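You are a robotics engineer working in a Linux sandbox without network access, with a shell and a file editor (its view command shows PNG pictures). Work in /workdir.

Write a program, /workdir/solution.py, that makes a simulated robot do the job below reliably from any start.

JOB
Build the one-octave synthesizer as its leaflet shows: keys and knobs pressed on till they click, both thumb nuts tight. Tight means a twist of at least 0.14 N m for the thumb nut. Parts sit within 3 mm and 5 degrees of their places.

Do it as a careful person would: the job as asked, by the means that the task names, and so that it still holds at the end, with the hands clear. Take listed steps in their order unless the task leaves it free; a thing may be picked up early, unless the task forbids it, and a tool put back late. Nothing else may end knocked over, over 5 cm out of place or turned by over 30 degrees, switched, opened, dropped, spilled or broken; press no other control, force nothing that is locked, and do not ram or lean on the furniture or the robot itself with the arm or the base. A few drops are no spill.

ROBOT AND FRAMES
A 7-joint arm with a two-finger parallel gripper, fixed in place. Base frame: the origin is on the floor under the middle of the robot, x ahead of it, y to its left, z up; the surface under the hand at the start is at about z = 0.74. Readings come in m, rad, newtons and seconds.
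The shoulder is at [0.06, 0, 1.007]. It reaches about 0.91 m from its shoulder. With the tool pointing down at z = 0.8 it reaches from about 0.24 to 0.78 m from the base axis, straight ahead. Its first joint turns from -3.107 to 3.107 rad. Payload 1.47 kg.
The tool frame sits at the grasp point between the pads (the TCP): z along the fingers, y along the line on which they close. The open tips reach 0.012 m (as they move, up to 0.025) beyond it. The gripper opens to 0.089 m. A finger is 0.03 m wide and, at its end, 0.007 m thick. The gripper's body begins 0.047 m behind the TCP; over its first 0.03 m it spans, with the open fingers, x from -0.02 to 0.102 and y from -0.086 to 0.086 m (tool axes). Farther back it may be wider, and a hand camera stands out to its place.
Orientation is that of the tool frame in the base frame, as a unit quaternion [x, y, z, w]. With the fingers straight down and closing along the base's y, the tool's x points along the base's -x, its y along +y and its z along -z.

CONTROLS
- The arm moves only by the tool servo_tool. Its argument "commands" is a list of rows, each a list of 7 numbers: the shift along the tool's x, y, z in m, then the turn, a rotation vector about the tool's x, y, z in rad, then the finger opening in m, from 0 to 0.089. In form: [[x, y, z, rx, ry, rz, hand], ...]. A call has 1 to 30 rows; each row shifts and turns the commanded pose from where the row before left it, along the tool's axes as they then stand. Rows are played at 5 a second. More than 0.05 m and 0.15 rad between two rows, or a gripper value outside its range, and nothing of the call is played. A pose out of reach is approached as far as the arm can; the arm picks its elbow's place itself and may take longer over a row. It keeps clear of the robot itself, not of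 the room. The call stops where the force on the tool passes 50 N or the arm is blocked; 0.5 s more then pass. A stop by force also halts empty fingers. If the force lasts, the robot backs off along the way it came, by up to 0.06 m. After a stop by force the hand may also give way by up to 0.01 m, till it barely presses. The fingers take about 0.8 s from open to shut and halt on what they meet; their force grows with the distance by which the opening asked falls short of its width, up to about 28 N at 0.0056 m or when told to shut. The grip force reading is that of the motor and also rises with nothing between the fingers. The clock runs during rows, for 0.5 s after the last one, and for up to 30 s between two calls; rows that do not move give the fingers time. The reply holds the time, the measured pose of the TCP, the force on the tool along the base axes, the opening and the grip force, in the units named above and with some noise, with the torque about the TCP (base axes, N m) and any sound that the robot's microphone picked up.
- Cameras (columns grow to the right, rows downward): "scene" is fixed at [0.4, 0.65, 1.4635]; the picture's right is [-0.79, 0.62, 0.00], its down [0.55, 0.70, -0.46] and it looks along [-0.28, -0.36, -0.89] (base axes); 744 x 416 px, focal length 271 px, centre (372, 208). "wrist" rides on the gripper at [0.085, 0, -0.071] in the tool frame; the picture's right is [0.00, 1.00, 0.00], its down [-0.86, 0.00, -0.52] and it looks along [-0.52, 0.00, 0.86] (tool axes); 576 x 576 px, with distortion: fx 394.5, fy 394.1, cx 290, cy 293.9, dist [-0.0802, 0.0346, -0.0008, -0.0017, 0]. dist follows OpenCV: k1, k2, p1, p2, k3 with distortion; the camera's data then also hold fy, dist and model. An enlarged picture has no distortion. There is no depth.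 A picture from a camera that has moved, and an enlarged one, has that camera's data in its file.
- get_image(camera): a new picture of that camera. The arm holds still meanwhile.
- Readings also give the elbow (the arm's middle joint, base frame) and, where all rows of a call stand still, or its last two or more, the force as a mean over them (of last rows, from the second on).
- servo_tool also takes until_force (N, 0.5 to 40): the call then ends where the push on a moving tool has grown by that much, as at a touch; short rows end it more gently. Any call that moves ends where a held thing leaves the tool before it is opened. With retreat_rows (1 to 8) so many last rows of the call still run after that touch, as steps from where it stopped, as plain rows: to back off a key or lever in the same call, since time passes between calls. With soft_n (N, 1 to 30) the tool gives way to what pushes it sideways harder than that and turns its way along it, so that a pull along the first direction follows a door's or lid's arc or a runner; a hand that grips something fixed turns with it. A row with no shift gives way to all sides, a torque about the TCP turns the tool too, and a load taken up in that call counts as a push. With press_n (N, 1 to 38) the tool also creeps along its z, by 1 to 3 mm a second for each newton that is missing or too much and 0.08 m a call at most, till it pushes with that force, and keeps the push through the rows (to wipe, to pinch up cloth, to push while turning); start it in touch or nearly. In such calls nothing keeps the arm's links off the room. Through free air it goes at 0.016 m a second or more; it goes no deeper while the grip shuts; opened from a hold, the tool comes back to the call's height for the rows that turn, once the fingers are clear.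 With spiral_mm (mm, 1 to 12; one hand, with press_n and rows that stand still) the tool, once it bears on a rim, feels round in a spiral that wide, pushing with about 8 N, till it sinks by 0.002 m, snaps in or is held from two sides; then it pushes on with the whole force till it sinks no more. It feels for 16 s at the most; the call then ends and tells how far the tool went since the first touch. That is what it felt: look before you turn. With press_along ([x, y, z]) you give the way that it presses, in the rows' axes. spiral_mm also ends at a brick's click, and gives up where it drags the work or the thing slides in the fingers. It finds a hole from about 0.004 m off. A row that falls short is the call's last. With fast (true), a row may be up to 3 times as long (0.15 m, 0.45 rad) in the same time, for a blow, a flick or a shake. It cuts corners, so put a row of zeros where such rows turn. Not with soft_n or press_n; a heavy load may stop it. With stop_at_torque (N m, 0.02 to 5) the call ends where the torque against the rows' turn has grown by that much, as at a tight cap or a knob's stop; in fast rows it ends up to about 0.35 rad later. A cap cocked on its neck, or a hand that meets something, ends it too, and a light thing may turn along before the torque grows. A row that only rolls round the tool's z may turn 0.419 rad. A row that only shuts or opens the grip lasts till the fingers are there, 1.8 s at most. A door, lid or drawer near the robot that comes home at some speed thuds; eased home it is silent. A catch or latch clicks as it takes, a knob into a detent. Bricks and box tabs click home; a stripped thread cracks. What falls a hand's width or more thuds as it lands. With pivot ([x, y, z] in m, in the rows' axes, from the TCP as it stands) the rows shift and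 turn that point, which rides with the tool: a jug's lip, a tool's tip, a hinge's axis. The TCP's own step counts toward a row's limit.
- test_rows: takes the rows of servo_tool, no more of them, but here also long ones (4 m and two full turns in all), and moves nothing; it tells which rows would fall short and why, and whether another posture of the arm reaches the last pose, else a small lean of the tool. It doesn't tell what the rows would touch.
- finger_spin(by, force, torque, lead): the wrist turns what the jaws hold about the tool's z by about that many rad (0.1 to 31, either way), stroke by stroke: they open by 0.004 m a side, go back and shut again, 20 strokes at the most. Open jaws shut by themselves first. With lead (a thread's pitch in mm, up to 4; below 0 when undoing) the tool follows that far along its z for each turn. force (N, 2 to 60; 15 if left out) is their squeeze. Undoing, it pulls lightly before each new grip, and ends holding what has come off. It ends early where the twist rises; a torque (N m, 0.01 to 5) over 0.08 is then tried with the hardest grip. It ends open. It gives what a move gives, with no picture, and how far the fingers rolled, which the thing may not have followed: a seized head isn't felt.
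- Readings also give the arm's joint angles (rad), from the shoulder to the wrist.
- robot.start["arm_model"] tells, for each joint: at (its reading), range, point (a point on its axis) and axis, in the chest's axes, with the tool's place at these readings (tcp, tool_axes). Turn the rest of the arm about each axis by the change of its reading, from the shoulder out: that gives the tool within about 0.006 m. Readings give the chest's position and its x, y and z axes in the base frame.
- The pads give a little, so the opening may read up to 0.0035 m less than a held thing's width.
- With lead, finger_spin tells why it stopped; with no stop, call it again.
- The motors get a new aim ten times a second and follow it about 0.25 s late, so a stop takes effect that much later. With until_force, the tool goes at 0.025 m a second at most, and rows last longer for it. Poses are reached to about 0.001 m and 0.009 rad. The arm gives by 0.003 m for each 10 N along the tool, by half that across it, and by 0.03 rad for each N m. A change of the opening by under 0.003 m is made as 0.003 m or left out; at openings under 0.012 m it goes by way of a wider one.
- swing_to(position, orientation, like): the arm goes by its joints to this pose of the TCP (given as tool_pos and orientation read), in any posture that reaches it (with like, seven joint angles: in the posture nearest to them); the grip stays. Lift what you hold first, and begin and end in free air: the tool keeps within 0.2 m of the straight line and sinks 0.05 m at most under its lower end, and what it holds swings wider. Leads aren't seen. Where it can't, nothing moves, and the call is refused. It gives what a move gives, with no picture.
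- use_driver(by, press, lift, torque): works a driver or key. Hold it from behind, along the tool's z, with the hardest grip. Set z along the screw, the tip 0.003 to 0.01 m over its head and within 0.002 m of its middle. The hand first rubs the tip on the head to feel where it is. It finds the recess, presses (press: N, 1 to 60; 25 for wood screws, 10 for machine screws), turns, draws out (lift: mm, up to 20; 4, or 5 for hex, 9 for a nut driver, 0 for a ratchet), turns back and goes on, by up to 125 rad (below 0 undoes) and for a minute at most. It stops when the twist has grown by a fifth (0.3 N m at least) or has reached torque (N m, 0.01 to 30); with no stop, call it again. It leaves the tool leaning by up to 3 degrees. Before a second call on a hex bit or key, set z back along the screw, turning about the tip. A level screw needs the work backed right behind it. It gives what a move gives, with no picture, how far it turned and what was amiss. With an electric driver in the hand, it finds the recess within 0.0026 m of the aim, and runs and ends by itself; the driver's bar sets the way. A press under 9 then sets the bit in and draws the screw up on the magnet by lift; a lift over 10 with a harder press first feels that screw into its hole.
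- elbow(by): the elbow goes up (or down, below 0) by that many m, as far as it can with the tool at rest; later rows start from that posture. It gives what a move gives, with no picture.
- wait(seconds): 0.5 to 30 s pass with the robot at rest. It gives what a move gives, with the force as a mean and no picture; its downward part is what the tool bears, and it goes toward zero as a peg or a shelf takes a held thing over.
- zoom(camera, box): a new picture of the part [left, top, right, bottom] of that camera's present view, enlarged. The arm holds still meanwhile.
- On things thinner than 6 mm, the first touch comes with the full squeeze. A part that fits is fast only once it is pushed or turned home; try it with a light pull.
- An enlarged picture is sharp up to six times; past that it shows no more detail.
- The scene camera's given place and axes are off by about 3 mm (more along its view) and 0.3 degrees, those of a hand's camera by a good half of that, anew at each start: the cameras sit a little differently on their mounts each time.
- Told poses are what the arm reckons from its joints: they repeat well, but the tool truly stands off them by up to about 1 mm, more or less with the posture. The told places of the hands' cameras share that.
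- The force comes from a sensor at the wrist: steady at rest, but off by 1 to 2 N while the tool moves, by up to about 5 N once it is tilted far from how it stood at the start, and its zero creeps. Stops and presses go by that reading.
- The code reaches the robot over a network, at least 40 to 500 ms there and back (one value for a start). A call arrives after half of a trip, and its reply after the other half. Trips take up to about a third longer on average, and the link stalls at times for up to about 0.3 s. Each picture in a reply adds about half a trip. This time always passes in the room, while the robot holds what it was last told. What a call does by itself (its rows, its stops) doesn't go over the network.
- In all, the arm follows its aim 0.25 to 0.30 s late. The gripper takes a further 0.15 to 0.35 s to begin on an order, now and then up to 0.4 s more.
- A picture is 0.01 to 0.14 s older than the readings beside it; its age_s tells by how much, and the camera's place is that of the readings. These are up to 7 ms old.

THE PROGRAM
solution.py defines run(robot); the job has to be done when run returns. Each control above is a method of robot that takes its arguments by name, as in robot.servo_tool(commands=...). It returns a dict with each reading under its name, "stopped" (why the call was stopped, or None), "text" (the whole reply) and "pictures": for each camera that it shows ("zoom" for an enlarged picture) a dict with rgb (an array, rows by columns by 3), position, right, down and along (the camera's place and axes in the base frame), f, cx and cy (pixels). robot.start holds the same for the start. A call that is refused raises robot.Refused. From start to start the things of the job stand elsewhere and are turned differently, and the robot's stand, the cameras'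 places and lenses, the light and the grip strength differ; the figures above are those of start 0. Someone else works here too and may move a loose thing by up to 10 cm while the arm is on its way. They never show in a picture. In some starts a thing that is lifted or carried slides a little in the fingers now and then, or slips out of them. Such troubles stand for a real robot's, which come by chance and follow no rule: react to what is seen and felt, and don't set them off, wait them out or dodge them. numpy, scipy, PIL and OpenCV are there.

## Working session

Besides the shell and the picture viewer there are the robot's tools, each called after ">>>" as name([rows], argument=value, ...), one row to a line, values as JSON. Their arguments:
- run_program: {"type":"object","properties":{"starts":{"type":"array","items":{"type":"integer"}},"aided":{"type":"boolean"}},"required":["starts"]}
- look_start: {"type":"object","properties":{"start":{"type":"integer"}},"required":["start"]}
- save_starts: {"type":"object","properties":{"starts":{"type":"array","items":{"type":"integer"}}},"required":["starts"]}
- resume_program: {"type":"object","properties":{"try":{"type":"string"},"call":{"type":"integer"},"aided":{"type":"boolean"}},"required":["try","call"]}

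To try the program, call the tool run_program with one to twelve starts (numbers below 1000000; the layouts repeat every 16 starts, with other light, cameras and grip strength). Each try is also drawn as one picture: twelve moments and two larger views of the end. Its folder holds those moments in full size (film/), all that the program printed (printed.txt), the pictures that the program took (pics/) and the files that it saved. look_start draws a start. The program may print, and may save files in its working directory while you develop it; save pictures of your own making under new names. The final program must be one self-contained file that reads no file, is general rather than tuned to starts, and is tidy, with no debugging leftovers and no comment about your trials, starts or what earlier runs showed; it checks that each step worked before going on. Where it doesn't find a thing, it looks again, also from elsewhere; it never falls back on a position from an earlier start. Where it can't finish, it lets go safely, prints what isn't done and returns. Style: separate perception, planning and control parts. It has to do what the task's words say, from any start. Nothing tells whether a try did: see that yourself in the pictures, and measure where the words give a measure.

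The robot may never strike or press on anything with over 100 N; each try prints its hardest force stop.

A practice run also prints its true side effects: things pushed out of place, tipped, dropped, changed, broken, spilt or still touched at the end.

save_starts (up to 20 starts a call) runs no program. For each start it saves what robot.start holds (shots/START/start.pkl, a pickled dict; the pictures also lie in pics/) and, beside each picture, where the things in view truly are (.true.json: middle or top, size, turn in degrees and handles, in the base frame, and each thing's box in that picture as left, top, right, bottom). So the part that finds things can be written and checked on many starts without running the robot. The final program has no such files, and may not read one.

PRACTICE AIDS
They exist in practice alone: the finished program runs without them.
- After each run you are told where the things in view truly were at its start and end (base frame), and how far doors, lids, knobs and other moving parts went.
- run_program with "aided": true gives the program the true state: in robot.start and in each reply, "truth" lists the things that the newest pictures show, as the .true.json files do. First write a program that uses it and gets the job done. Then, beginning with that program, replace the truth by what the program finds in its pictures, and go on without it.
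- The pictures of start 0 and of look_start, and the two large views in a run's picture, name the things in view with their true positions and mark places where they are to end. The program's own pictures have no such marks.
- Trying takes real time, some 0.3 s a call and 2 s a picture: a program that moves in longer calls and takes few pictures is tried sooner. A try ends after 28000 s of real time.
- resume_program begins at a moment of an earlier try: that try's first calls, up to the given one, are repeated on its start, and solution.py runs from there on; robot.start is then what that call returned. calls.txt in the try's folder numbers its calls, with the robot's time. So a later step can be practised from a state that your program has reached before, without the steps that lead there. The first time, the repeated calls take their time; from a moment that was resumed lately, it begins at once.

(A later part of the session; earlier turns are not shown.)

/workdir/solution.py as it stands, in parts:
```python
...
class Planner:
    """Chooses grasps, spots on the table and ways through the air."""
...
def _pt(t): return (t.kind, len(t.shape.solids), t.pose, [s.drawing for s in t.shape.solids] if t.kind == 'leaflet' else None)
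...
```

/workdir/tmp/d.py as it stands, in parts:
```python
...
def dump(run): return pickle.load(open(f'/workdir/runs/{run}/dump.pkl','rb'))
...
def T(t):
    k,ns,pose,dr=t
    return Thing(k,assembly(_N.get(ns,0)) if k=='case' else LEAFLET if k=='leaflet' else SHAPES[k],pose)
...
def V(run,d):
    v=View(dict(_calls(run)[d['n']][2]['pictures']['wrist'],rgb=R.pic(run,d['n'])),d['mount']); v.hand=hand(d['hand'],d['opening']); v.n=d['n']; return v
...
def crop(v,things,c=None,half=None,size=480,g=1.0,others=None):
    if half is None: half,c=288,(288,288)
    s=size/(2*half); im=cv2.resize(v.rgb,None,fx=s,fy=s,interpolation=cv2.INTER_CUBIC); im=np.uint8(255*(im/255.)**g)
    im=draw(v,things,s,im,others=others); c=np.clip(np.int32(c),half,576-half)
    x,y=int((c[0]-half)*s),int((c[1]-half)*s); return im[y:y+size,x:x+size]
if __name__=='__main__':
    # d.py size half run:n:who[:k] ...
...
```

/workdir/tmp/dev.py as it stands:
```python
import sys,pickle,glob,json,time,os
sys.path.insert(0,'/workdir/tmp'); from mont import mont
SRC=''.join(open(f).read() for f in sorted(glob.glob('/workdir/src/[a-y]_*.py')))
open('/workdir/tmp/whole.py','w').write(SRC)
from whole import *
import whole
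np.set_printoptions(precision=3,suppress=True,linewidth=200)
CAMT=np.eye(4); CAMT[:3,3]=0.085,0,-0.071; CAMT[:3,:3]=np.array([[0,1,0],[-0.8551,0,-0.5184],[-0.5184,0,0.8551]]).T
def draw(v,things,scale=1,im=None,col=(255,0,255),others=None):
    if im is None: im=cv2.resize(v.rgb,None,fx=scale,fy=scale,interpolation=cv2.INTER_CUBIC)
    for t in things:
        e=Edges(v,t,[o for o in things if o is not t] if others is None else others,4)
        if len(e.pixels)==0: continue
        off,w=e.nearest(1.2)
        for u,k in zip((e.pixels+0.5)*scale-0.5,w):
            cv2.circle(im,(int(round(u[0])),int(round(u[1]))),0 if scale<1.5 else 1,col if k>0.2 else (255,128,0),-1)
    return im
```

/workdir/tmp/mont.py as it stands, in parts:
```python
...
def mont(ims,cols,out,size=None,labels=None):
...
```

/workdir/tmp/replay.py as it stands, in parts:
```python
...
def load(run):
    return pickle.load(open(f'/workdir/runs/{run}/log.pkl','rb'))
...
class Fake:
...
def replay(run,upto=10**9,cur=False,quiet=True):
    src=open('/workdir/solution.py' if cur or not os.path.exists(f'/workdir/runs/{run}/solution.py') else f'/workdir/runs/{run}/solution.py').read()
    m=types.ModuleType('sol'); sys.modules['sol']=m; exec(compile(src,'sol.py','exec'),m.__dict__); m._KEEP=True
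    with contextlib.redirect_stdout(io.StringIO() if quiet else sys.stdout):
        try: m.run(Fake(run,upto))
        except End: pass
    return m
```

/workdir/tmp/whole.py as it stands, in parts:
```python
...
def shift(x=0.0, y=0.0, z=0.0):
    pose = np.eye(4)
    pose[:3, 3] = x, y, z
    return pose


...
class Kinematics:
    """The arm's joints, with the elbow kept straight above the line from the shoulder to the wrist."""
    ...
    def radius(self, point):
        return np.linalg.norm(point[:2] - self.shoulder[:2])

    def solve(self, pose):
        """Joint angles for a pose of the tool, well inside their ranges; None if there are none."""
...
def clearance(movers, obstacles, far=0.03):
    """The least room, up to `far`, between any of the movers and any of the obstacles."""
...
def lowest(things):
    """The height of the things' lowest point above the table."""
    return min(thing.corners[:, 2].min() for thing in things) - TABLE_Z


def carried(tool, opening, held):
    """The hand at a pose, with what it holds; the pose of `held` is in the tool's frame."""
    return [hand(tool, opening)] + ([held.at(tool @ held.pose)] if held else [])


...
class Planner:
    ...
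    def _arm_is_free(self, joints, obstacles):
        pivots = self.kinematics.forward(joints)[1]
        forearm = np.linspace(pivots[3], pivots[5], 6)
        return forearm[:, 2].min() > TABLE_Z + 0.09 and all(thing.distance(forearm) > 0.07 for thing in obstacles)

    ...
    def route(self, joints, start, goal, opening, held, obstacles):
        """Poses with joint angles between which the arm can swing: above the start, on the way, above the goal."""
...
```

View /workdir/runs/021_start36/film.png

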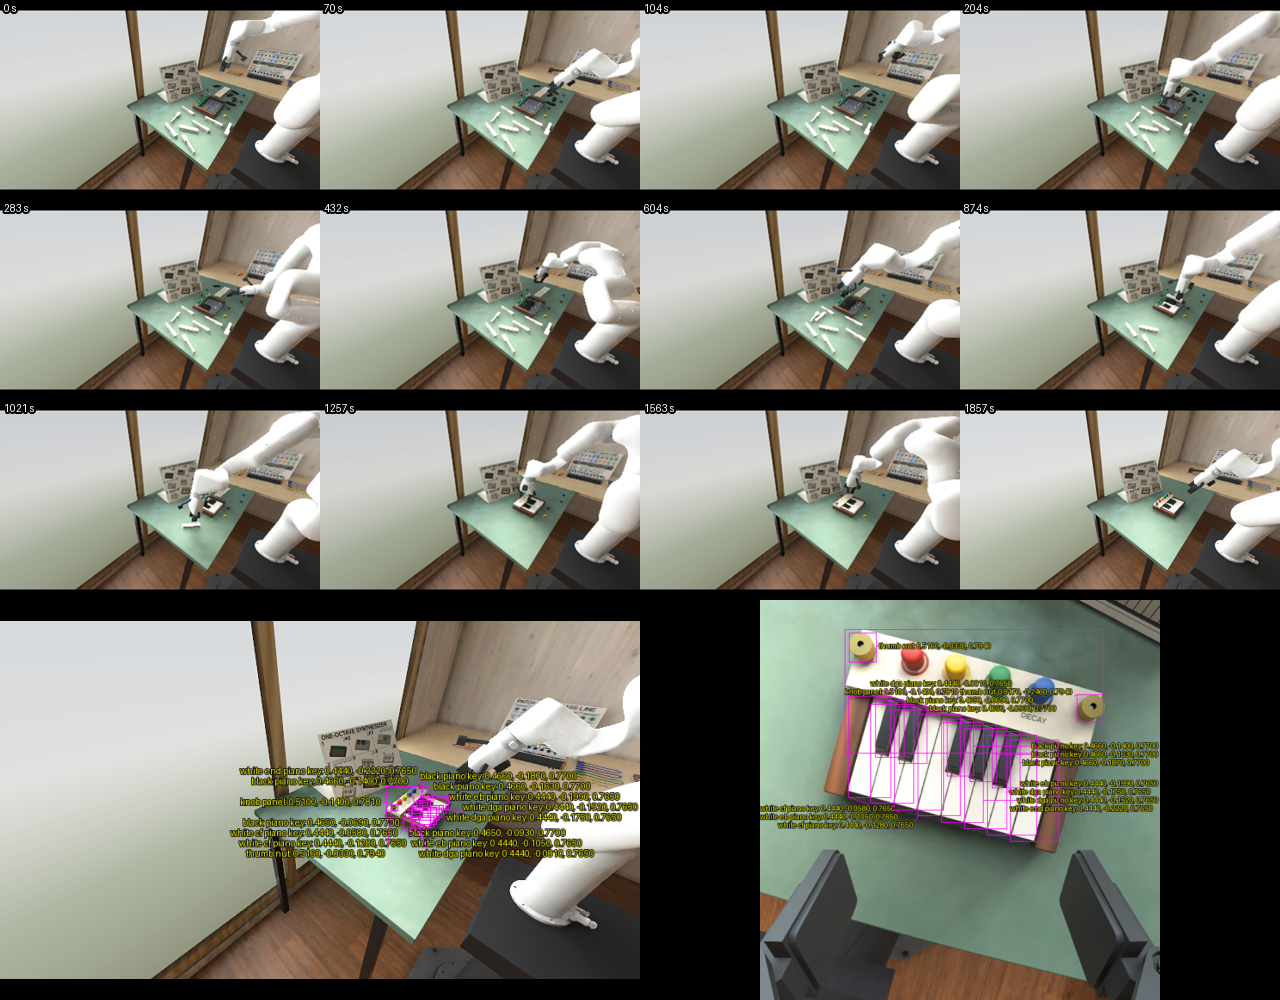

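```bash
cd /workdir && sed -n '114,165p;208,226p;296,345p' runs/021_start36/out.txt | cut -c1-190
```

```text
    fit #349 see_held black key s0.80 mm[-0.3 -0.   0.3] deg[-0.   0.7 -0. ]
    at #349 off[0.2 0.3] z20.0..20.3
  press_home #351 black key 5 
      #354 servo_tool t501.4 z69.1 F[0.8, -0.3, 0.1] w0.0 stopped in row 10: the force on the tool chan 
      #356 servo_tool t504.9 z68.1 F[-0.1, -0.6, 0.3] w0.0 stopped in row 10: the force on the tool chan snap
  pick #362 <CF key [400.2 104.1 749.2] up[0. 0. 1.] y-2.7> <w22.5 o39 c0.00 k0>
    fit #366 inspect CF key s0.91 mm[0.2 0.1 0. ] deg[0.  0.  0.2]
    fit #371 see_gripped CF key s0.10 mm[0.  1.7 0. ] deg[ 0.  0. -0.]
white key 1 (C): the fingers didn't get the CF key
  recover #373  
  take_stock #373 
    fit #380 _follow_case case s0.87 mm[-0.3 -0.4  0. ] deg[0.  0.  0.1]
    stock 2 views; missing {'DGA key': 1} extra {} lost CF key -> None odd [] cpu 8
  pick #380 <CF key [263.3   7.7 749.2] up[0. 0. 1.] y-86.4> <w16.0 o32 c2.60 k0>
    fit #384 inspect CF key s0.88 mm[ 0.9 -0.9  0. ] deg[0. 0. 0.]
    fit #389 see_gripped CF key s1.00 mm[-0.3 -0.4  0. ] deg[ 0.   0.  -0.5]
  put_down #390
      #394 servo_tool t566.0 z48.9 F[1.1, 0.6, 0.0] w0.0159 stopped in row 5: the force on the tool chang 
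white key 1 (C): something is in the way on the table
  recover #396  
  put_down #396
      #400 servo_tool t575.3 z48.9 F[0.7, 0.5, -0.4] w0.0159 stopped in row 5: the force on the tool chang 
white key 1 (C): something is in the way on the table
  recover #402  
  put_down #402
      #405 servo_tool t581.7 z48.9 F[0.2, 0.2, 0.4] w0.0159 stopped in row 5: the force on the tool chang 
white key 1 (C): something is in the way on the table
  recover #407  
  put_down #407
      #410 servo_tool t588.1 z48.7 F[0.3, -0.1, 0.2] w0.0159 stopped in row 5: the force on the tool chang 
white key 1 (C): something is in the way on the table
  recover #412  
  put_down #412
      #415 servo_tool t595.3 z34.2 F[-0.5, -0.1, -0.4] w0.0159 stopped in row 8: the force on the tool chang 
  take_stock #418 
    stock 1 views; missing {} extra {} lost None -> None odd [] cpu 3
  pick #422 <CF key [544.4 128.4 749.2] up[0. 0. 1.] y90.3> <w30.2 o46 c3.71 k-15>
    fit #426 inspect CF key s0.79 mm[-0.5  0.5  0. ] deg[ 0.  0. -0.]
    fit #431 see_gripped CF key s0.16 mm[0.3 0.1 0. ] deg[0.  0.  3.1]
    fit #431 see_gripped CF key s0.92 mm[-1.1  0.4  0. ] deg[ 0.   0.  -0.7]
    fit #431 see_gripped CF key s0.22 mm[ 3.5 -0.2  0. ] deg[ 0.   0.  -2.5]
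  put_down #432
  pick #438 <CF key [690.4 158.2 749.2] up[0. 0. 1.] y10.0> <w22.5 o39 c0.00 k0>
    fit #442 inspect CF key s0.97 mm[0.8 0.  0. ] deg[ 0.  0. -0.]
    fit #447 see_gripped CF key s0.87 mm[0.3 0.5 0. ] deg[ 0.   0.  -0.2]
  lower_into_place #448 white key 1 (C)
    fit #452 see_held CF key s0.97 mm[-0.1 -0.  -1.1] deg[0.  0.1 0.1]
    fit #452 see_case case s0.84 mm[ 0.8 -0.6  0.3] deg[0.  0.  0.1]
    fit #455 see_held CF key s0.98 mm[ 0. -0. -0.] deg[ 0.  -0.1  0. ]
    fit #455 see_case case s0.78 mm[-0.   0.2 -0.1] deg[ 0.  0. -0.]
    fit #459 see_held CF key s0.98 mm[ 0.  -0.1 -0. ] deg[0.  0.  0.1]
    at #459 off[ 0.2 -0. ] z22.6..22.9
    fit #579 see_held CF key s0.97 mm[ 0.1 -0.   0.3] deg[ 0. -1.  0.]
    at #579 off[0.1 0.2] z23.3..23.3
  press_home #581 white key 4 (F) 
      #584 servo_tool t820.4 z58.8 F[0.2, -0.3, -0.2] w0.0 stopped in row 11: the force on the tool chan 
      #586 servo_tool t823.8 z58.1 F[0.3, -0.5, -0.8] w0.0 stopped in row 9: the force on the tool chang snap
  pick #592 <DGA key [570.5 158.3 749.2] up[0. 0. 1.] y100.1> <w22.5 o39 c0.00 k0>
    fit #596 inspect DGA key s0.23 mm[0.5 1.4 0. ] deg[0.  0.  0.9]
white key 5 (G): the DGA key isn't where it was seen
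  recover #596  
  take_stock #596 
    fit #603 _follow_case case s0.88 mm[ 0.1 -0.2  0. ] deg[0.  0.  0.1]
    stock 2 views; missing {} extra {} lost DGA key -> None odd [] cpu 7
  pick #603 <DGA key [594.  158.2 749.2] up[0. 0. 1.] y75.6> <w22.5 o39 c0.00 k0>
    fit #607 inspect DGA key s0.89 mm[0.4 0.6 0. ] deg[0. 0. 0.]
    fit #612 see_gripped DGA key s0.93 mm[-0.1 -0.9  0. ] deg[ 0.   0.  -0.1]
  lower_into_place #613 white key 5 (G)
    fit #617 see_held DGA key s0.99 mm[ 0.9 -0.  -1.2] deg[ 0.   0.7 -0. ]
    fit #617 see_case case s0.78 mm[-0.1  0.3  0. ] deg[0. 0. 0.]
    fit #621 see_held DGA key s0.96 mm[ 0.9 -0.1 -1.2] deg[0.  0.7 0. ]
    fit #779 see_held END key s1.00 mm[ 0.   0.  -0.1] deg[ 0.  -0.1  0.1]
    at #779 off[0.4 0.2] z29.5..29.6
    at #779 off[0.4 0.2] z29.5..29.6
    fit #783 see_held END key s1.00 mm[ 0.   0.  -0.1] deg[0. 0. 0.]
    fit #783 see_case case s0.79 mm[-0.2 -0.2  0.1] deg[ 0.  0. -0.]
      #785 servo_tool t1106.1 z67.0 F[0.7, -0.2, -1.2] w0.0224 stopped in row 16: the force on the tool chan 
      #787 servo_tool t1108.8 z67.0 F[0.6, -0.3, -1.5] w0.0224 stopped in row 3: the force on the tool chang 
      #789 servo_tool t1111.6 z67.1 F[1.1, -0.1, -1.3] w0.0224 stopped in row 4: the force on the tool chang 
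    fit #792 see_held END key s1.00 mm[-0.  0. -0.] deg[ 0.  -0.2  0.1]
    at #792 off[1.1 2.2] z29.0..29.4
    at #792 off[1.1 2.2] z29.0..29.4
    fit #796 see_held END key s1.00 mm[ 0.  0. -0.] deg[ 0.  -0.1  0.1]
    fit #796 see_case case s0.72 mm[ 0.  -0.6 -0.4] deg[ 0.  0. -0.]
      #798 servo_tool t1122.7 z67.1 F[0.7, -0.2, -1.1] w0.0224 stopped in row 15: the force on the tool chan 
      #800 servo_tool t1125.4 z67.1 F[0.8, -0.3, -0.9] w0.0224 stopped in row 3: the force on the tool chang 
      #802 servo_tool t1128.1 z67.1 F[0.9, -0.7, -1.2] w0.0224 stopped in row 3: the force on the tool chang 
    fit #805 see_held END key s1.00 mm[ 0.  0. -0.] deg[ 0.  -0.2  0.1]
    at #805 off[1.3 0.2] z29.6..29.9
    at #805 off[1.3 0.2] z29.6..29.9
    fit #809 see_held END key s1.00 mm[ 0.  0. -0.] deg[ 0.  -0.1  0.1]
    fit #809 see_case case s0.74 mm[-0.  -0.   0.2] deg[0. 0. 0.]
      #811 servo_tool t1139.4 z67.1 F[1.5, -0.2, -0.8] w0.0224 stopped in row 16: the force on the tool chan 
      #813 servo_tool t1142.1 z67.1 F[1.1, -0.3, -0.5] w0.0224 stopped in row 3: the force on the tool chang 
      #815 servo_tool t1144.8 z67.1 F[1.4, -0.4, -1.1] w0.0224 stopped in row 3: the force on the tool chang 
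    fit #818 see_held END key s1.00 mm[ 0.  0. -0.] deg[ 0.  -0.2  0.1]
    at #818 off[-0.3  0.7] z29.6..29.7
    at #818 off[-0.3  0.7] z29.6..29.7
white key 8 (C): the white key 8 (C) doesn't go on
  recover #819  
  put_down #819
      #823 servo_tool t1155.1 z38.2 F[1.0, -0.6, -1.0] w0.0224 stopped in row 8: the force on the tool chang 
  pick #826 <END key [ 354.9 -326.8  749.2] up[0. 0. 1.] y-50.0> <w22.5 o39 c0.00 k0>
    fit #830 inspect END key s0.92 mm[-0.3  0.2  0. ] deg[ 0.   0.  -0.2]
    label 50 0.3283601403236389
    label -50 6.313680648803711
  pick #830 <END key [ 354.6 -326.6  749.2] up[0. 0. 1.] y129.8> <w22.5 o39 c2.00 k0>
    fit #833 inspect END key s0.87 mm[-0.1  0.3  0. ] deg[0. 0. 0.]
    fit #838 see_gripped END key s0.78 mm[-0.2 -0.2  0. ] deg[ 0.   0.  -0.4]
  put_down #839
  pick #845 <END key [ 354.9 -326.8  749.2] up[0. 0. 1.] y150.0> <w22.5 o39 c0.00 k0>
    fit #849 inspect END key s0.92 mm[-0.7  0.5  0. ] deg[ 0.   0.  -0.1]
    label 50 26.472827911376953
    label -50 0.4228241741657257
    fit #854 see_gripped END key s0.88 mm[-0.   0.4  0. ] deg[0.  0.  0.1]
  lower_into_place #855 white key 8 (C)
    fit #859 see_held END key s0.93 mm[ 0.2  0.  -0.8] deg[-0.  -0.4  0. ]
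    fit #859 see_case case s0.78 mm[ 0.  -0.2 -0.1] deg[0.  0.  0.1]
    fit #862 see_held END key s0.99 mm[0. 0. 0.] deg[ 0. -0. -0.]
    fit #862 see_case case s0.75 mm[0.1 0.1 0.1] deg[ 0.   0.  -0.1]
    fit #866 see_held END key s1.00 mm[ 0.  0. -0.] deg[ 0.  -0.3  0. ]
```

```bash
cd /workdir && grep -n -B3 -A3 'label' runs/021_start36/out.txt | head -30 | cut -c1-160; python3 tmp/d.py 370 200 021_start36:366:inspect 021_start36:371:see_gripped 021_start36:596:inspect 021_start36:$(grep 'inspect END' runs/021_start36/out.txt | head -1 | sed 's/.*#\([0-9]*\).*/\1/'):inspect; cp tmp/m.png tmp/m1.png; cat > tmp/t34.py <<'E'
from d import *
run='021_start36'; ims=[]
for d in [d for d in dump(run) if d['who']=='stock'][1:3]:
    for x in d['views']:
        v=V(run,x); ims.append(crop(v,[T(t) for t in d['loose']],size=490,g=2.0))
mont(ims,3,'tmp/m.png',None,None)
E
python3 tmp/t34.py
```

```text
262-  put_down #718
263-  pick #724 <END key [443.6 144.6 749.2] up[0. 0. 1.] y-130.0> <w22.5 o39 c0.00 k0>
264-    fit #728 inspect END key s0.88 mm[-0.1 -0.3  0. ] deg[ 0.   0.  -0.4]
265:    label 50 0.5165712237358093
266:    label -50 0.4166962504386902
267-  pick #728 <END key [443.5 144.3 749.2] up[0. 0. 1.] y49.6> <w22.5 o39 c0.00 k0>
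268-    fit #731 inspect END key s0.90 mm[-0.7 -0.7  0. ] deg[0. 0. 0.]
269:    label 50 0.2663452625274658
270:    label -50 0.4129486083984375
271-    fit #736 see_gripped END key s0.88 mm[0.2 0.2 0. ] deg[ 0.   0.  -0.4]
272-  lower_into_place #737 white key 8 (C)
273-    fit #741 see_held END key s0.96 mm[ 1.7  0.1 -1.2] deg[ 0.  -0.5 -0. ]
--
326-      #823 servo_tool t1155.1 z38.2 F[1.0, -0.6, -1.0] w0.0224 stopped in row 8: the force on the tool chang 
327-  pick #826 <END key [ 354.9 -326.8  749.2] up[0. 0. 1.] y-50.0> <w22.5 o39 c0.00 k0>
328-    fit #830 inspect END key s0.92 mm[-0.3  0.2  0. ] deg[ 0.   0.  -0.2]
329:    label 50 0.3283601403236389
330:    label -50 6.313680648803711
331-  pick #830 <END key [ 354.6 -326.6  749.2] up[0. 0. 1.] y129.8> <w22.5 o39 c2.00 k0>
332-    fit #833 inspect END key s0.87 mm[-0.1  0.3  0. ] deg[0. 0. 0.]
333-    fit #838 see_gripped END key s0.78 mm[-0.2 -0.2  0. ] deg[ 0.   0.  -0.4]
334-  put_down #839
335-  pick #845 <END key [ 354.9 -326.8  749.2] up[0. 0. 1.] y150.0> <w22.5 o39 c0.00 k0>
336-    fit #849 inspect END key s0.92 mm[-0.7  0.5  0. ] deg[ 0.   0.  -0.1]
337:    label 50 26.472827911376953
338:    label -50 0.4228241741657257
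339-    fit #854 see_gripped END key s0.88 mm[-0.   0.4  0. ] deg[0.  0.  0.1]
340-  lower_into_place #855 white key 8 (C)
341-    fit #859 see_held END key s0.93 mm[ 0.2  0.  -0.8] deg[-0.  -0.4  0. ]
```

View /workdir/tmp/m1.png

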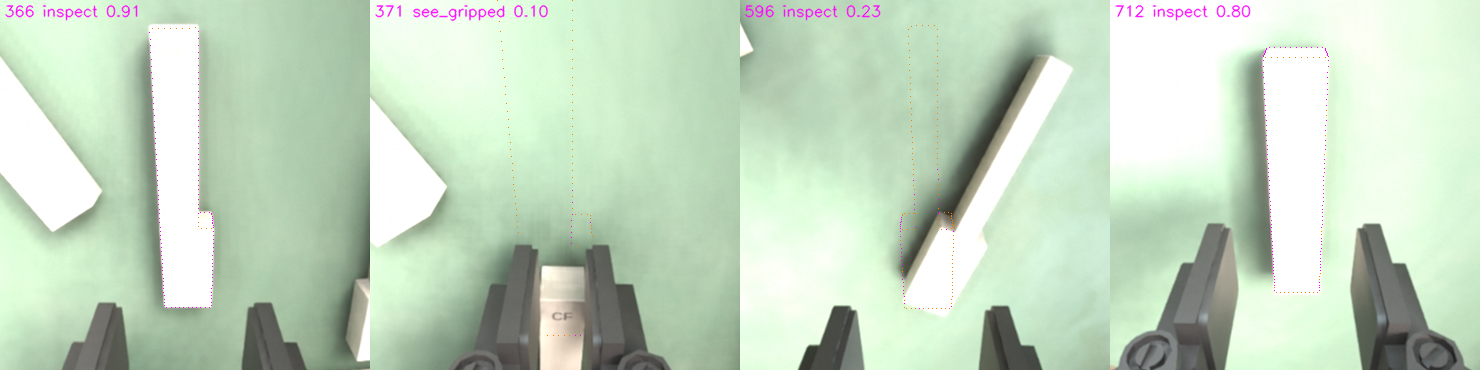

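View /workdir/tmp/m.png

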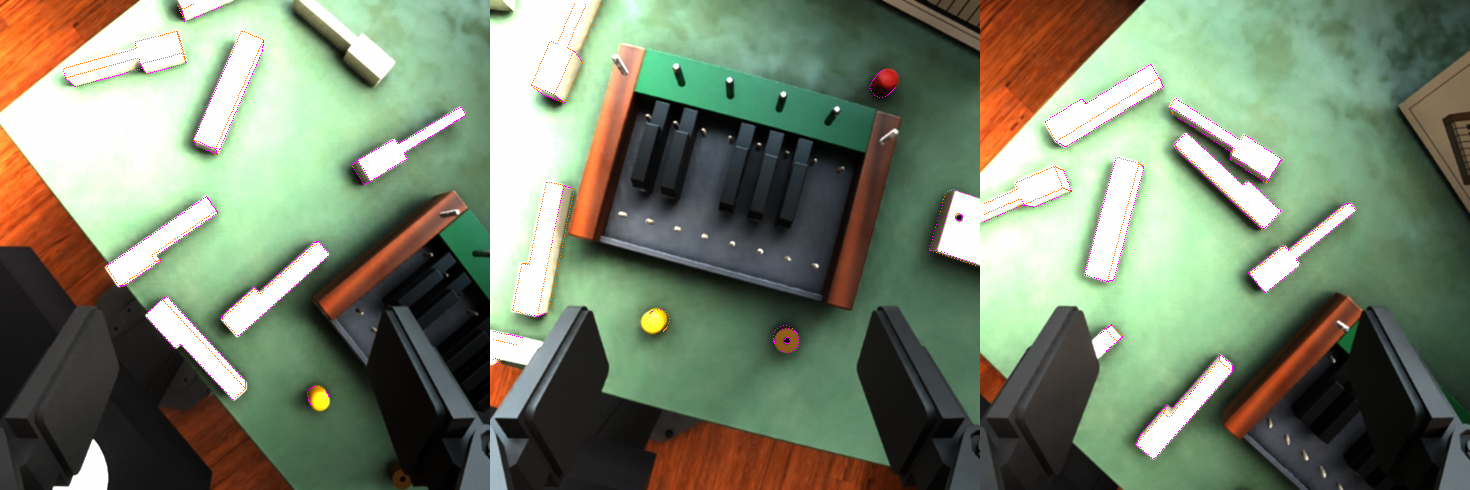

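```bash
cd /workdir && sed -n '228,242p' runs/021_start37/out.txt | cut -c1-170; echo; sed -n '62,76p' runs/021_start39/out.txt | cut -c1-170; echo;  sed -n '60,90p;106,114p;141,150p;286,298p;336,350p' runs/021_start43/out.txt | cut -c1-170; echo; sed -n '276,305p' runs/021_start46/out.txt | cut -c1-170
```

```text
    label -50 24.399539947509766
  pick #655 <END key [282.4 377.2 749.2] up[0. 0. 1.] y43.9> <w22.5 o39 c0.00 k0>
    fit #658 inspect END key s0.92 mm[0.4 0.4 0. ] deg[ 0.  0. -0.]
    label 50 20.611164093017578
    label -50 1.532455563545227
      #660 servo_tool t1093.5 z41.9 F[-1.3, 0.0, 0.2] w0.0373 stopped in row 6: the force on the tool chang 
white key 8 (C): the fingers met something beside the END key
  recover #661  
  take_stock #661 
    fit #668 _follow_case case s0.84 mm[ 0.1 -0.   0. ] deg[ 0.   0.  -0.1]
    stock 2 views; missing {} extra {} lost END key -> None odd [] cpu 2
  pick #668 <END key [253.7 327.  749.2] up[0. 0. 1.] y-140.2> <w22.5 o39 c0.00 k0>
    fit #672 inspect END key s1.00 mm[ 0.1 -0.1  0. ] deg[ 0.  0. -0.]
    label 50 2.4686341285705566
    label -50 15.5565824508667

      #166 servo_tool t248.2 z69.3 F[-0.5, 0.2, 0.8] w0.0 stopped in row 11: the force on the tool chan 
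      #168 servo_tool t251.6 z68.0 F[-0.8, -0.8, 0.8] w0.0 stopped in row 9: the force on the tool chang snap
  pick #174 <black key [612.1 -11.9 746.2] up[ 1. -0. -0.] y147.2> <w71.5 o88 c1.30 k0>
    fit #179 inspect black key s0.84 mm[0.1 0.7 0. ] deg[-0.   0.  -0.1]
    fit #184 see_gripped black key s0.76 mm[0.5 0.3 0. ] deg[ 0.  -0.   0.5]
  put_down #185
black key 3: there is no free way
  recover #185  
  put_down #185
black key 3: there is no free way
  recover #185  
  put_down #185
  pick #191 <black key [649.7  22.1 754.2] up[0. 0. 1.] y130.0> <w12.0 o28 c0.00 k0>
    fit #195 inspect black key s0.88 mm[-0.1  0.9  0. ] deg[0.  0.  0.3]
    fit #200 see_gripped black key s0.64 mm[ 0.1 -0.2  0. ] deg[0.  0.  0.1]

      #173 servo_tool t285.8 z68.4 F[0.1, -0.2, 0.1] w0.0 stopped in row 8: the force on the tool chang snap
  pick #179 <black key [693.2 132.4 746.2] up[1. 0. 0.] y121.8> <w71.5 o88 c1.30 k0>
    fit #183 inspect black key s0.91 mm[-0.5 -1.7  0. ] deg[ 0.  -0.   0.1]
    fit #188 see_gripped black key s0.84 mm[ 1.  -0.4  0. ] deg[ 0. -0.  1.]
  put_down #189
black key 3: there is no free way
  recover #189  
  put_down #189
      REFUSED swing_to it found no way there; nothing moved
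      #198 servo_tool t326.5 z127.7 F[0.6, -0.2, -0.1] w0.0 stopped in row 4: the held thing left the too thud
black key 3: the black key slipped out of the fingers
  recover #199  
  take_stock #199 
    fit #206 _follow_case case s0.84 mm[-0.1  0.2  0. ] deg[ 0.  0. -0.]
    stock 2 views; missing {} extra {} lost black key -> None odd [] cpu 4
  pick #206 <black key [605.2 210.4 746.2] up[ 1.  0. -0.] y-20.5> <w28.0 o44 c2.00 k0>
    fit #210 inspect black key s0.84 mm[-0.7 -1.   0. ] deg[ 0.  -0.   0.1]
    fit #215 see_gripped black key s0.95 mm[-0.3  0.1  0. ] deg[ 0.   0.  -0.4]
  put_down #216
      #217 servo_tool t358.5 z73.3 F[0.4, -0.3, -0.4] w0.0 stopped in row 2: the held thing left the too 
black key 3: the black key slipped out of the fingers
  recover #218  
  take_stock #218 
    fit #225 _follow_case case s0.85 mm[0.1 0.2 0. ] deg[ 0.  0. -0.]
    stock 2 views; missing {} extra {} lost black key -> None odd [] cpu 4
  pick #225 <black key [606.7 207.5 746.2] up[ 1. -0.  0.] y-21.5> <w28.0 o44 c2.00 k0>
    fit #229 inspect black key s0.84 mm[-1.1  1.  -0. ] deg[-0.  -0.   0.1]
    fit #234 see_gripped black key s0.95 mm[-0.4  0.   0. ] deg[-0.  -0.  -0.1]
  put_down #235
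  pick #241 <black key [605.  225.9 746.2] up[1. 0. 0.] y-70.0> <w71.5 o88 c1.00 k0>
    fit #245 inspect black key s0.97 mm[-0.9 -0.9  0. ] deg[ 0.   0.  -0.6]
    fit #295 inspect black key s0.95 mm[-0.3 -1.2 -0. ] deg[ 0.  -0.   0.1]
    fit #300 see_gripped black key s0.95 mm[ 0.1 -0.7 -0. ] deg[ 0.  -0.  -0.1]
  put_down #301
  pick #307 <black key [690.4 158.2 746.2] up[-1. -0.  0.] y170.0> <w71.5 o88 c1.00 k0>
black key 4: there is no free way
  recover #308  
  pick #308 <black key [690.4 158.2 746.2] up[-1. -0.  0.] y170.0> <w28.0 o44 c2.00 k0>
    fit #312 inspect black key s0.86 mm[-0.3  0.5  0. ] deg[ 0.  -0.  -0.2]
    fit #317 see_gripped black key s0.92 mm[-0.3  0.4 -0. ] deg[ 0. -0. -0.]
    fit #393 inspect black key s0.88 mm[-0.6 -0.1  0. ] deg[-0.  -0.   0.3]
    fit #398 see_gripped black key s0.88 mm[ 0.1 -0.5  0. ] deg[ 0.  0. -0.]
  put_down #399
  pick #405 <black key [690.4 158.2 746.2] up[ 1.  0. -0.] y-10.0> <w71.5 o88 c1.00 k0>
black key 5: there is no free way
  recover #406  
  pick #406 <black key [690.4 158.2 746.2] up[ 1.  0. -0.] y-10.0> <w28.0 o44 c2.00 k0>
    fit #410 inspect black key s0.78 mm[ 0.5 -0.7  0. ] deg[0. 0. 0.]
    fit #415 see_gripped black key s0.93 mm[-0.8 -0.1  0. ] deg[ 0.  -0.  -0.1]
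  put_down #416
  pick #777 <panel [633.2  75.2 746.2] up[0. 0. 1.] y-138.7> <w56.0 o72 c0.00 k0>
    fit #781 inspect panel s0.93 mm[0.3 0.4 0. ] deg[ 0.   0.  -0.1]
    fit #786 see_gripped panel s0.58 mm[-0.4  0.4  0. ] deg[ 0.  0. -0.]
      #787 servo_tool t1207.5 z62.7 F[0.3, -0.1, -0.4] w0.0456 stopped in row 2: the held thing left the too 
panel: the panel slipped out of the fingers
  recover #788  
  take_stock #788 
    fit #795 _follow_case case s0.85 mm[-0.4 -0.2  0. ] deg[0.  0.  0.1]
    stock 2 views; missing {} extra {} lost panel -> None odd [] cpu 2
  pick #795 <panel [633.1  74.5 746.2] up[0. 0. 1.] y-138.9> <w56.0 o72 c0.00 k0>
    fit #799 inspect panel s0.93 mm[-1.2  0.5  0. ] deg[ 0.  0. -0.]
    fit #804 see_gripped panel s0.60 mm[-0.4  0.3  0. ] deg[ 0.  0. -0.]
  lower_into_place #805 panel
  tighten #893 right thumb nut
      #898 finger_spin t1678.1 z76.0 F[-0.1, 0.1, -0.1] w0.0312 the twist at the wrist rose to the torque ask 
      #903 servo_tool t1687.1 z86.4 F[0.0, 0.0, 0.1] w0.0 stopped in row 11: the force on the tool chan 
  pick #909 <red knob [695.2 330.8 749.1] up[0. 0. 1.] y90.0> <w19.2 o35 c0.00 k0>
red knob: there is no free way
  recover #910  
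  pick #910 <red knob [695.2 330.8 749.1] up[0. 0. 1.] y90.0> <w19.2 o35 c0.00 k0>
red knob: there is no free way
  recover #910  
  pick #910 <red knob [695.2 330.8 749.1] up[0. 0. 1.] y90.0> <w19.2 o28 c2.30 k0>
    fit #914 inspect red knob s1.00 mm[-1.8 -1.2  0. ] deg[0. 0. 0.]
    fit #919 see_gripped red knob s1.00 mm[ 0.6 -0.7  0. ] deg[0. 0. 0.]
  put_down #920
  pick #926 <red knob [637.5 298.2 749.1] up[0. 0. 1.] y70.0> <w19.2 o35 c0.00 k0>
    fit #930 inspect red knob s1.00 mm[-0.   0.1  0. ] deg[0. 0. 0.]

  pick #747 <thumb nut [604.4 -92.9 747.7] up[0. 0. 1.] y90.0> <w21.0 o37 c0.00 k0>
    fit #751 inspect thumb nut s0.93 mm[-0.7  0.5  0. ] deg[0. 0. 0.]
    fit #756 see_gripped thumb nut s1.00 mm[-0.3  0.2  0. ] deg[0. 0. 0.]
      #757 servo_tool t1053.6 z64.2 F[-0.9, -0.2, 0.5] w0.0 stopped in row 2: the held thing left the too 
left thumb nut: the thumb nut slipped out of the fingers
  recover #758  
  take_stock #758 
    fit #765 _follow_case case s0.79 mm[-0.5  0.6 -0. ] deg[0.  0.  0.1]
    stock 2 views; missing {} extra {} lost thumb nut -> None odd ['<thumb nut [595.1 -94.6 750.7] up[-1.  0.  0.] y-19.0>'] cpu 1
  pick #765 <thumb nut [ 531.6 -280.3  747.7] up[0. 0. 1.] y90.0> <w21.0 o37 c0.00 k0>
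    fit #769 inspect thumb nut s1.00 mm[ 0.4 -0.1  0. ] deg[0. 0. 0.]
    fit #774 see_gripped thumb nut s1.00 mm[-0.6  0.5  0. ] deg[0. 0. 0.]
  lower_into_place #775 left thumb nut
    fit #779 see_held thumb nut s0.97 mm[ 0.7 -0.  -0.8] deg[ 0.  -0.5  0. ]
    fit #779 see_case case s0.85 mm[-0.5 -0.4  0.2] deg[0.  0.  0.2]
    fit #782 see_held thumb nut s0.97 mm[ 0.6 -0.  -0.7] deg[ 0.  -0.4  0. ]
    fit #782 see_case case s0.85 mm[ 0.1  0.2 -0.1] deg[0. 0. 0.]
      #784 servo_tool t1087.8 z80.4 F[-0.4, -0.8, 0.7] w0.02 stopped in row 11: the force on the tool chan 
    at #785 off[ 0.5 -0.2] z50.6..50.6
    fit #787 see_held thumb nut s0.97 mm[ 0.7 -0.1 -0.7] deg[-0.  -0.2  0. ]
    at #787 off[ 0.5 -0.2] z50.6..50.6
  tighten #787 left thumb nut
      #792 finger_spin t1249.8 z77.6 F[-0.6, -0.3, 0.3] w0.0313 the twist at the wrist rose to the torque ask 
      #797 servo_tool t1257.1 z86.5 F[-0.9, -0.3, 1.0] w0.0 stopped in row 11: the force on the tool chan 
  pick #803 <thumb nut [595.1 -94.6 750.7] up[-1.  0.  0.] y-19.0> <w15.0 o31 c2.00 k0>
    fit #807 inspect thumb nut s0.92 mm[-0.   0.1  0. ] deg[-0.  -0.  -1.2]
    fit #812 see_gripped thumb nut s0.96 mm[0.2 0.4 0. ] deg[-0.  0. -0.]
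  put_down #813
  pick #819 <thumb nut [583.1 -85.7 750.7] up[-1.  0.  0.] y30.0> <w21.0 o37 c1.00 k0>
    fit #824 inspect thumb nut s0.95 mm[0.1 1.  0. ] deg[ 0.   0.  -0.5]
```

```bash
cd /workdir && cat > tmp/t35.py <<'E'
from d import *
import types,io,contextlib
def replay_hook(run,upto,hook):
    src=open(f'/workdir/runs/{run}/solution.py').read()
    m=types.ModuleType('sol'); sys.modules['sol']=m; exec(compile(src,'sol.py','exec'),m.__dict__); m._KEEP=True; hook(m)
    with contextlib.redirect_stdout(io.StringIO()):
        try: m.run(R.Fake(run,upto))
        except R.End: pass
    return m
cases=[]
def hook(m):
    f=m.Planner.route
    def g(self,joints,start,goal,opening,held,obstacles):
        r=f(self,joints,start,goal,opening,held,obstacles)
        if r[1] is None: cases.append((run,m._REC.n,joints,start,goal,opening,held and m._pt(held),[m._pt(o) for o in obstacles]))
        return r
    m.Planner.route=g
if __name__=='__main__':
    for run,upto in (('021_start39',190),('021_start43',915)): replay_hook(run,upto,hook)
    pickle.dump(cases,open('tmp/noway.pkl','wb')); print([(c[0],c[1]) for c in cases])
E
time python3 tmp/t35.py
```

```text
[('021_start39', 185), ('021_start39', 185), ('021_start43', 189), ('021_start43', 308), ('021_start43', 406), ('021_start43', 910), ('021_start43', 910)]
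real	2m28.068s
user	2m59.655s
sys	0m0.554s
```

```bash
cd /workdir && cat > tmp/t36.py <<'E'
from d import *
cases=pickle.load(open('tmp/noway.pkl','rb'))
for run,n,joints,start,goal,opening,held,obs in cases:
    K=Kinematics(R.load(run)[0][2]); P=Planner(K,CAMT); held=held and T(held); obs=[T(o) for o in obs]
    pit=lambda t:np.degrees(np.arctan2(t[2,0],-t[2,2]))
    print(run,n,'start r%.2f p%.0f'%(K.radius(start[:3,3]),pit(start)),'goal r%.2f p%.0f'%(K.radius(goal[:3,3]),pit(goal)), 'route', P.route(joints,start,goal,opening,held,obs)[1] is not None)
    for nm,t in (('start',start),('goal',goal)):
        o=[]
        for h in (0,0.045,0.07,0.1,0.15,0.22,0.34):
            r=shift(z=max(0,h-lowest(carried(t,opening,held))))@t; j=K.solve(r)
            o.append('%s/%.0f/%s'%('ok' if j is not None else 'NO',1000*clearance(carried(r,opening,held),obs[:2]),'' if j is None else P._arm_is_free(j,obs[:2])))
        print('   ',nm,o)
    print('    joints',joints,K.solve(goal))
E
python3 tmp/t36.py
```

```text
021_start39 185 start r0.55 p60 goal r0.61 p-27 route False
    start ['ok/30/True', 'ok/30/True', 'ok/30/True', 'ok/30/True', 'ok/30/True', 'ok/30/True', 'ok/30/True']
    goal ['ok/30/True', 'NO/30/', 'NO/30/', 'NO/30/', 'NO/30/', 'NO/30/', 'NO/30/']
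    joints [-0.375  0.541  0.035  2.066  1.457  0.997 -2.515] [ 0.101  1.241  0.     0.566 -0.127  1.788 -0.248]
021_start39 185 start r0.55 p60 goal r0.61 p-27 route False
    start ['ok/30/True', 'ok/30/True', 'ok/30/True', 'ok/30/True', 'ok/30/True', 'ok/30/True', 'ok/30/True']
    goal ['ok/30/True', 'ok/30/True', 'NO/30/', 'NO/30/', 'NO/30/', 'NO/30/', 'NO/30/']
    joints [-0.375  0.541  0.035  2.066  1.457  0.997 -2.515] [-0.03   1.225  0.     0.596  0.134  1.773  0.316]
021_start43 189 start r0.64 p55 goal r0.66 p-27 route False
    start ['ok/30/True', 'ok/30/True', 'ok/30/True', 'NO/30/', 'ok/30/True', 'ok/30/True', 'ok/30/True']
    goal ['ok/30/True', 'ok/30/True', 'ok/30/True', 'ok/30/True', 'ok/30/True', 'NO/30/', 'NO/30/']
    joints [-0.106  0.777  0.068  2.032 -0.794 -0.672  0.248] [0.076 1.073 0.    0.907 0.42  1.41  1.005]
021_start43 308 start r0.65 p0 goal r0.66 p-30 route False
    start ['ok/30/True', 'ok/30/True', 'ok/30/True', 'ok/30/True', 'ok/30/True', 'ok/30/True', 'NO/30/']
    goal ['NO/30/', 'NO/30/', 'NO/30/', 'NO/30/', 'NO/30/', 'NO/30/', 'NO/30/']
    joints [ 0.225  0.761  0.031  1.354 -0.026  1.025 -1.133] None
021_start43 406 start r0.64 p30 goal r0.66 p-30 route False
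    start ['ok/30/True', 'ok/30/True', 'ok/30/True', 'ok/30/True', 'ok/30/True', 'ok/30/True', 'ok/30/True']
    goal ['NO/30/', 'NO/30/', 'NO/30/', 'NO/30/', 'NO/30/', 'NO/30/', 'NO/30/']
    joints [ 0.274  0.499 -0.016  1.927 -0.733  0.314  1.094] None
021_start43 910 start r0.38 p31 goal r0.72 p0 route False
    start ['ok/30/True', 'ok/30/True', 'ok/30/True', 'ok/30/True', 'ok/30/True', 'ok/30/True', 'ok/30/True']
    goal ['ok/7/True', 'ok/7/True', 'ok/8/True', 'NO/18/', 'NO/30/', 'NO/30/', 'NO/30/']
    joints [ 0.672 -0.606  0.016  2.906  0.016  0.298 -0.012] [0.48  1.155 0.    0.669 0.    1.317 1.527]
021_start43 910 start r0.38 p31 goal r0.72 p0 route False
    start ['ok/30/True', 'ok/30/True', 'ok/30/True', 'ok/30/True', 'ok/30/True', 'ok/30/True', 'ok/30/True']
    goal ['ok/6/True', 'ok/6/True', 'ok/9/True', 'NO/16/', 'NO/27/', 'NO/30/', 'NO/30/']
    joints [ 0.672 -0.606  0.016  2.906  0.016  0.298 -0.012] [0.48  1.155 0.    0.67  0.    1.317 2.051]
```

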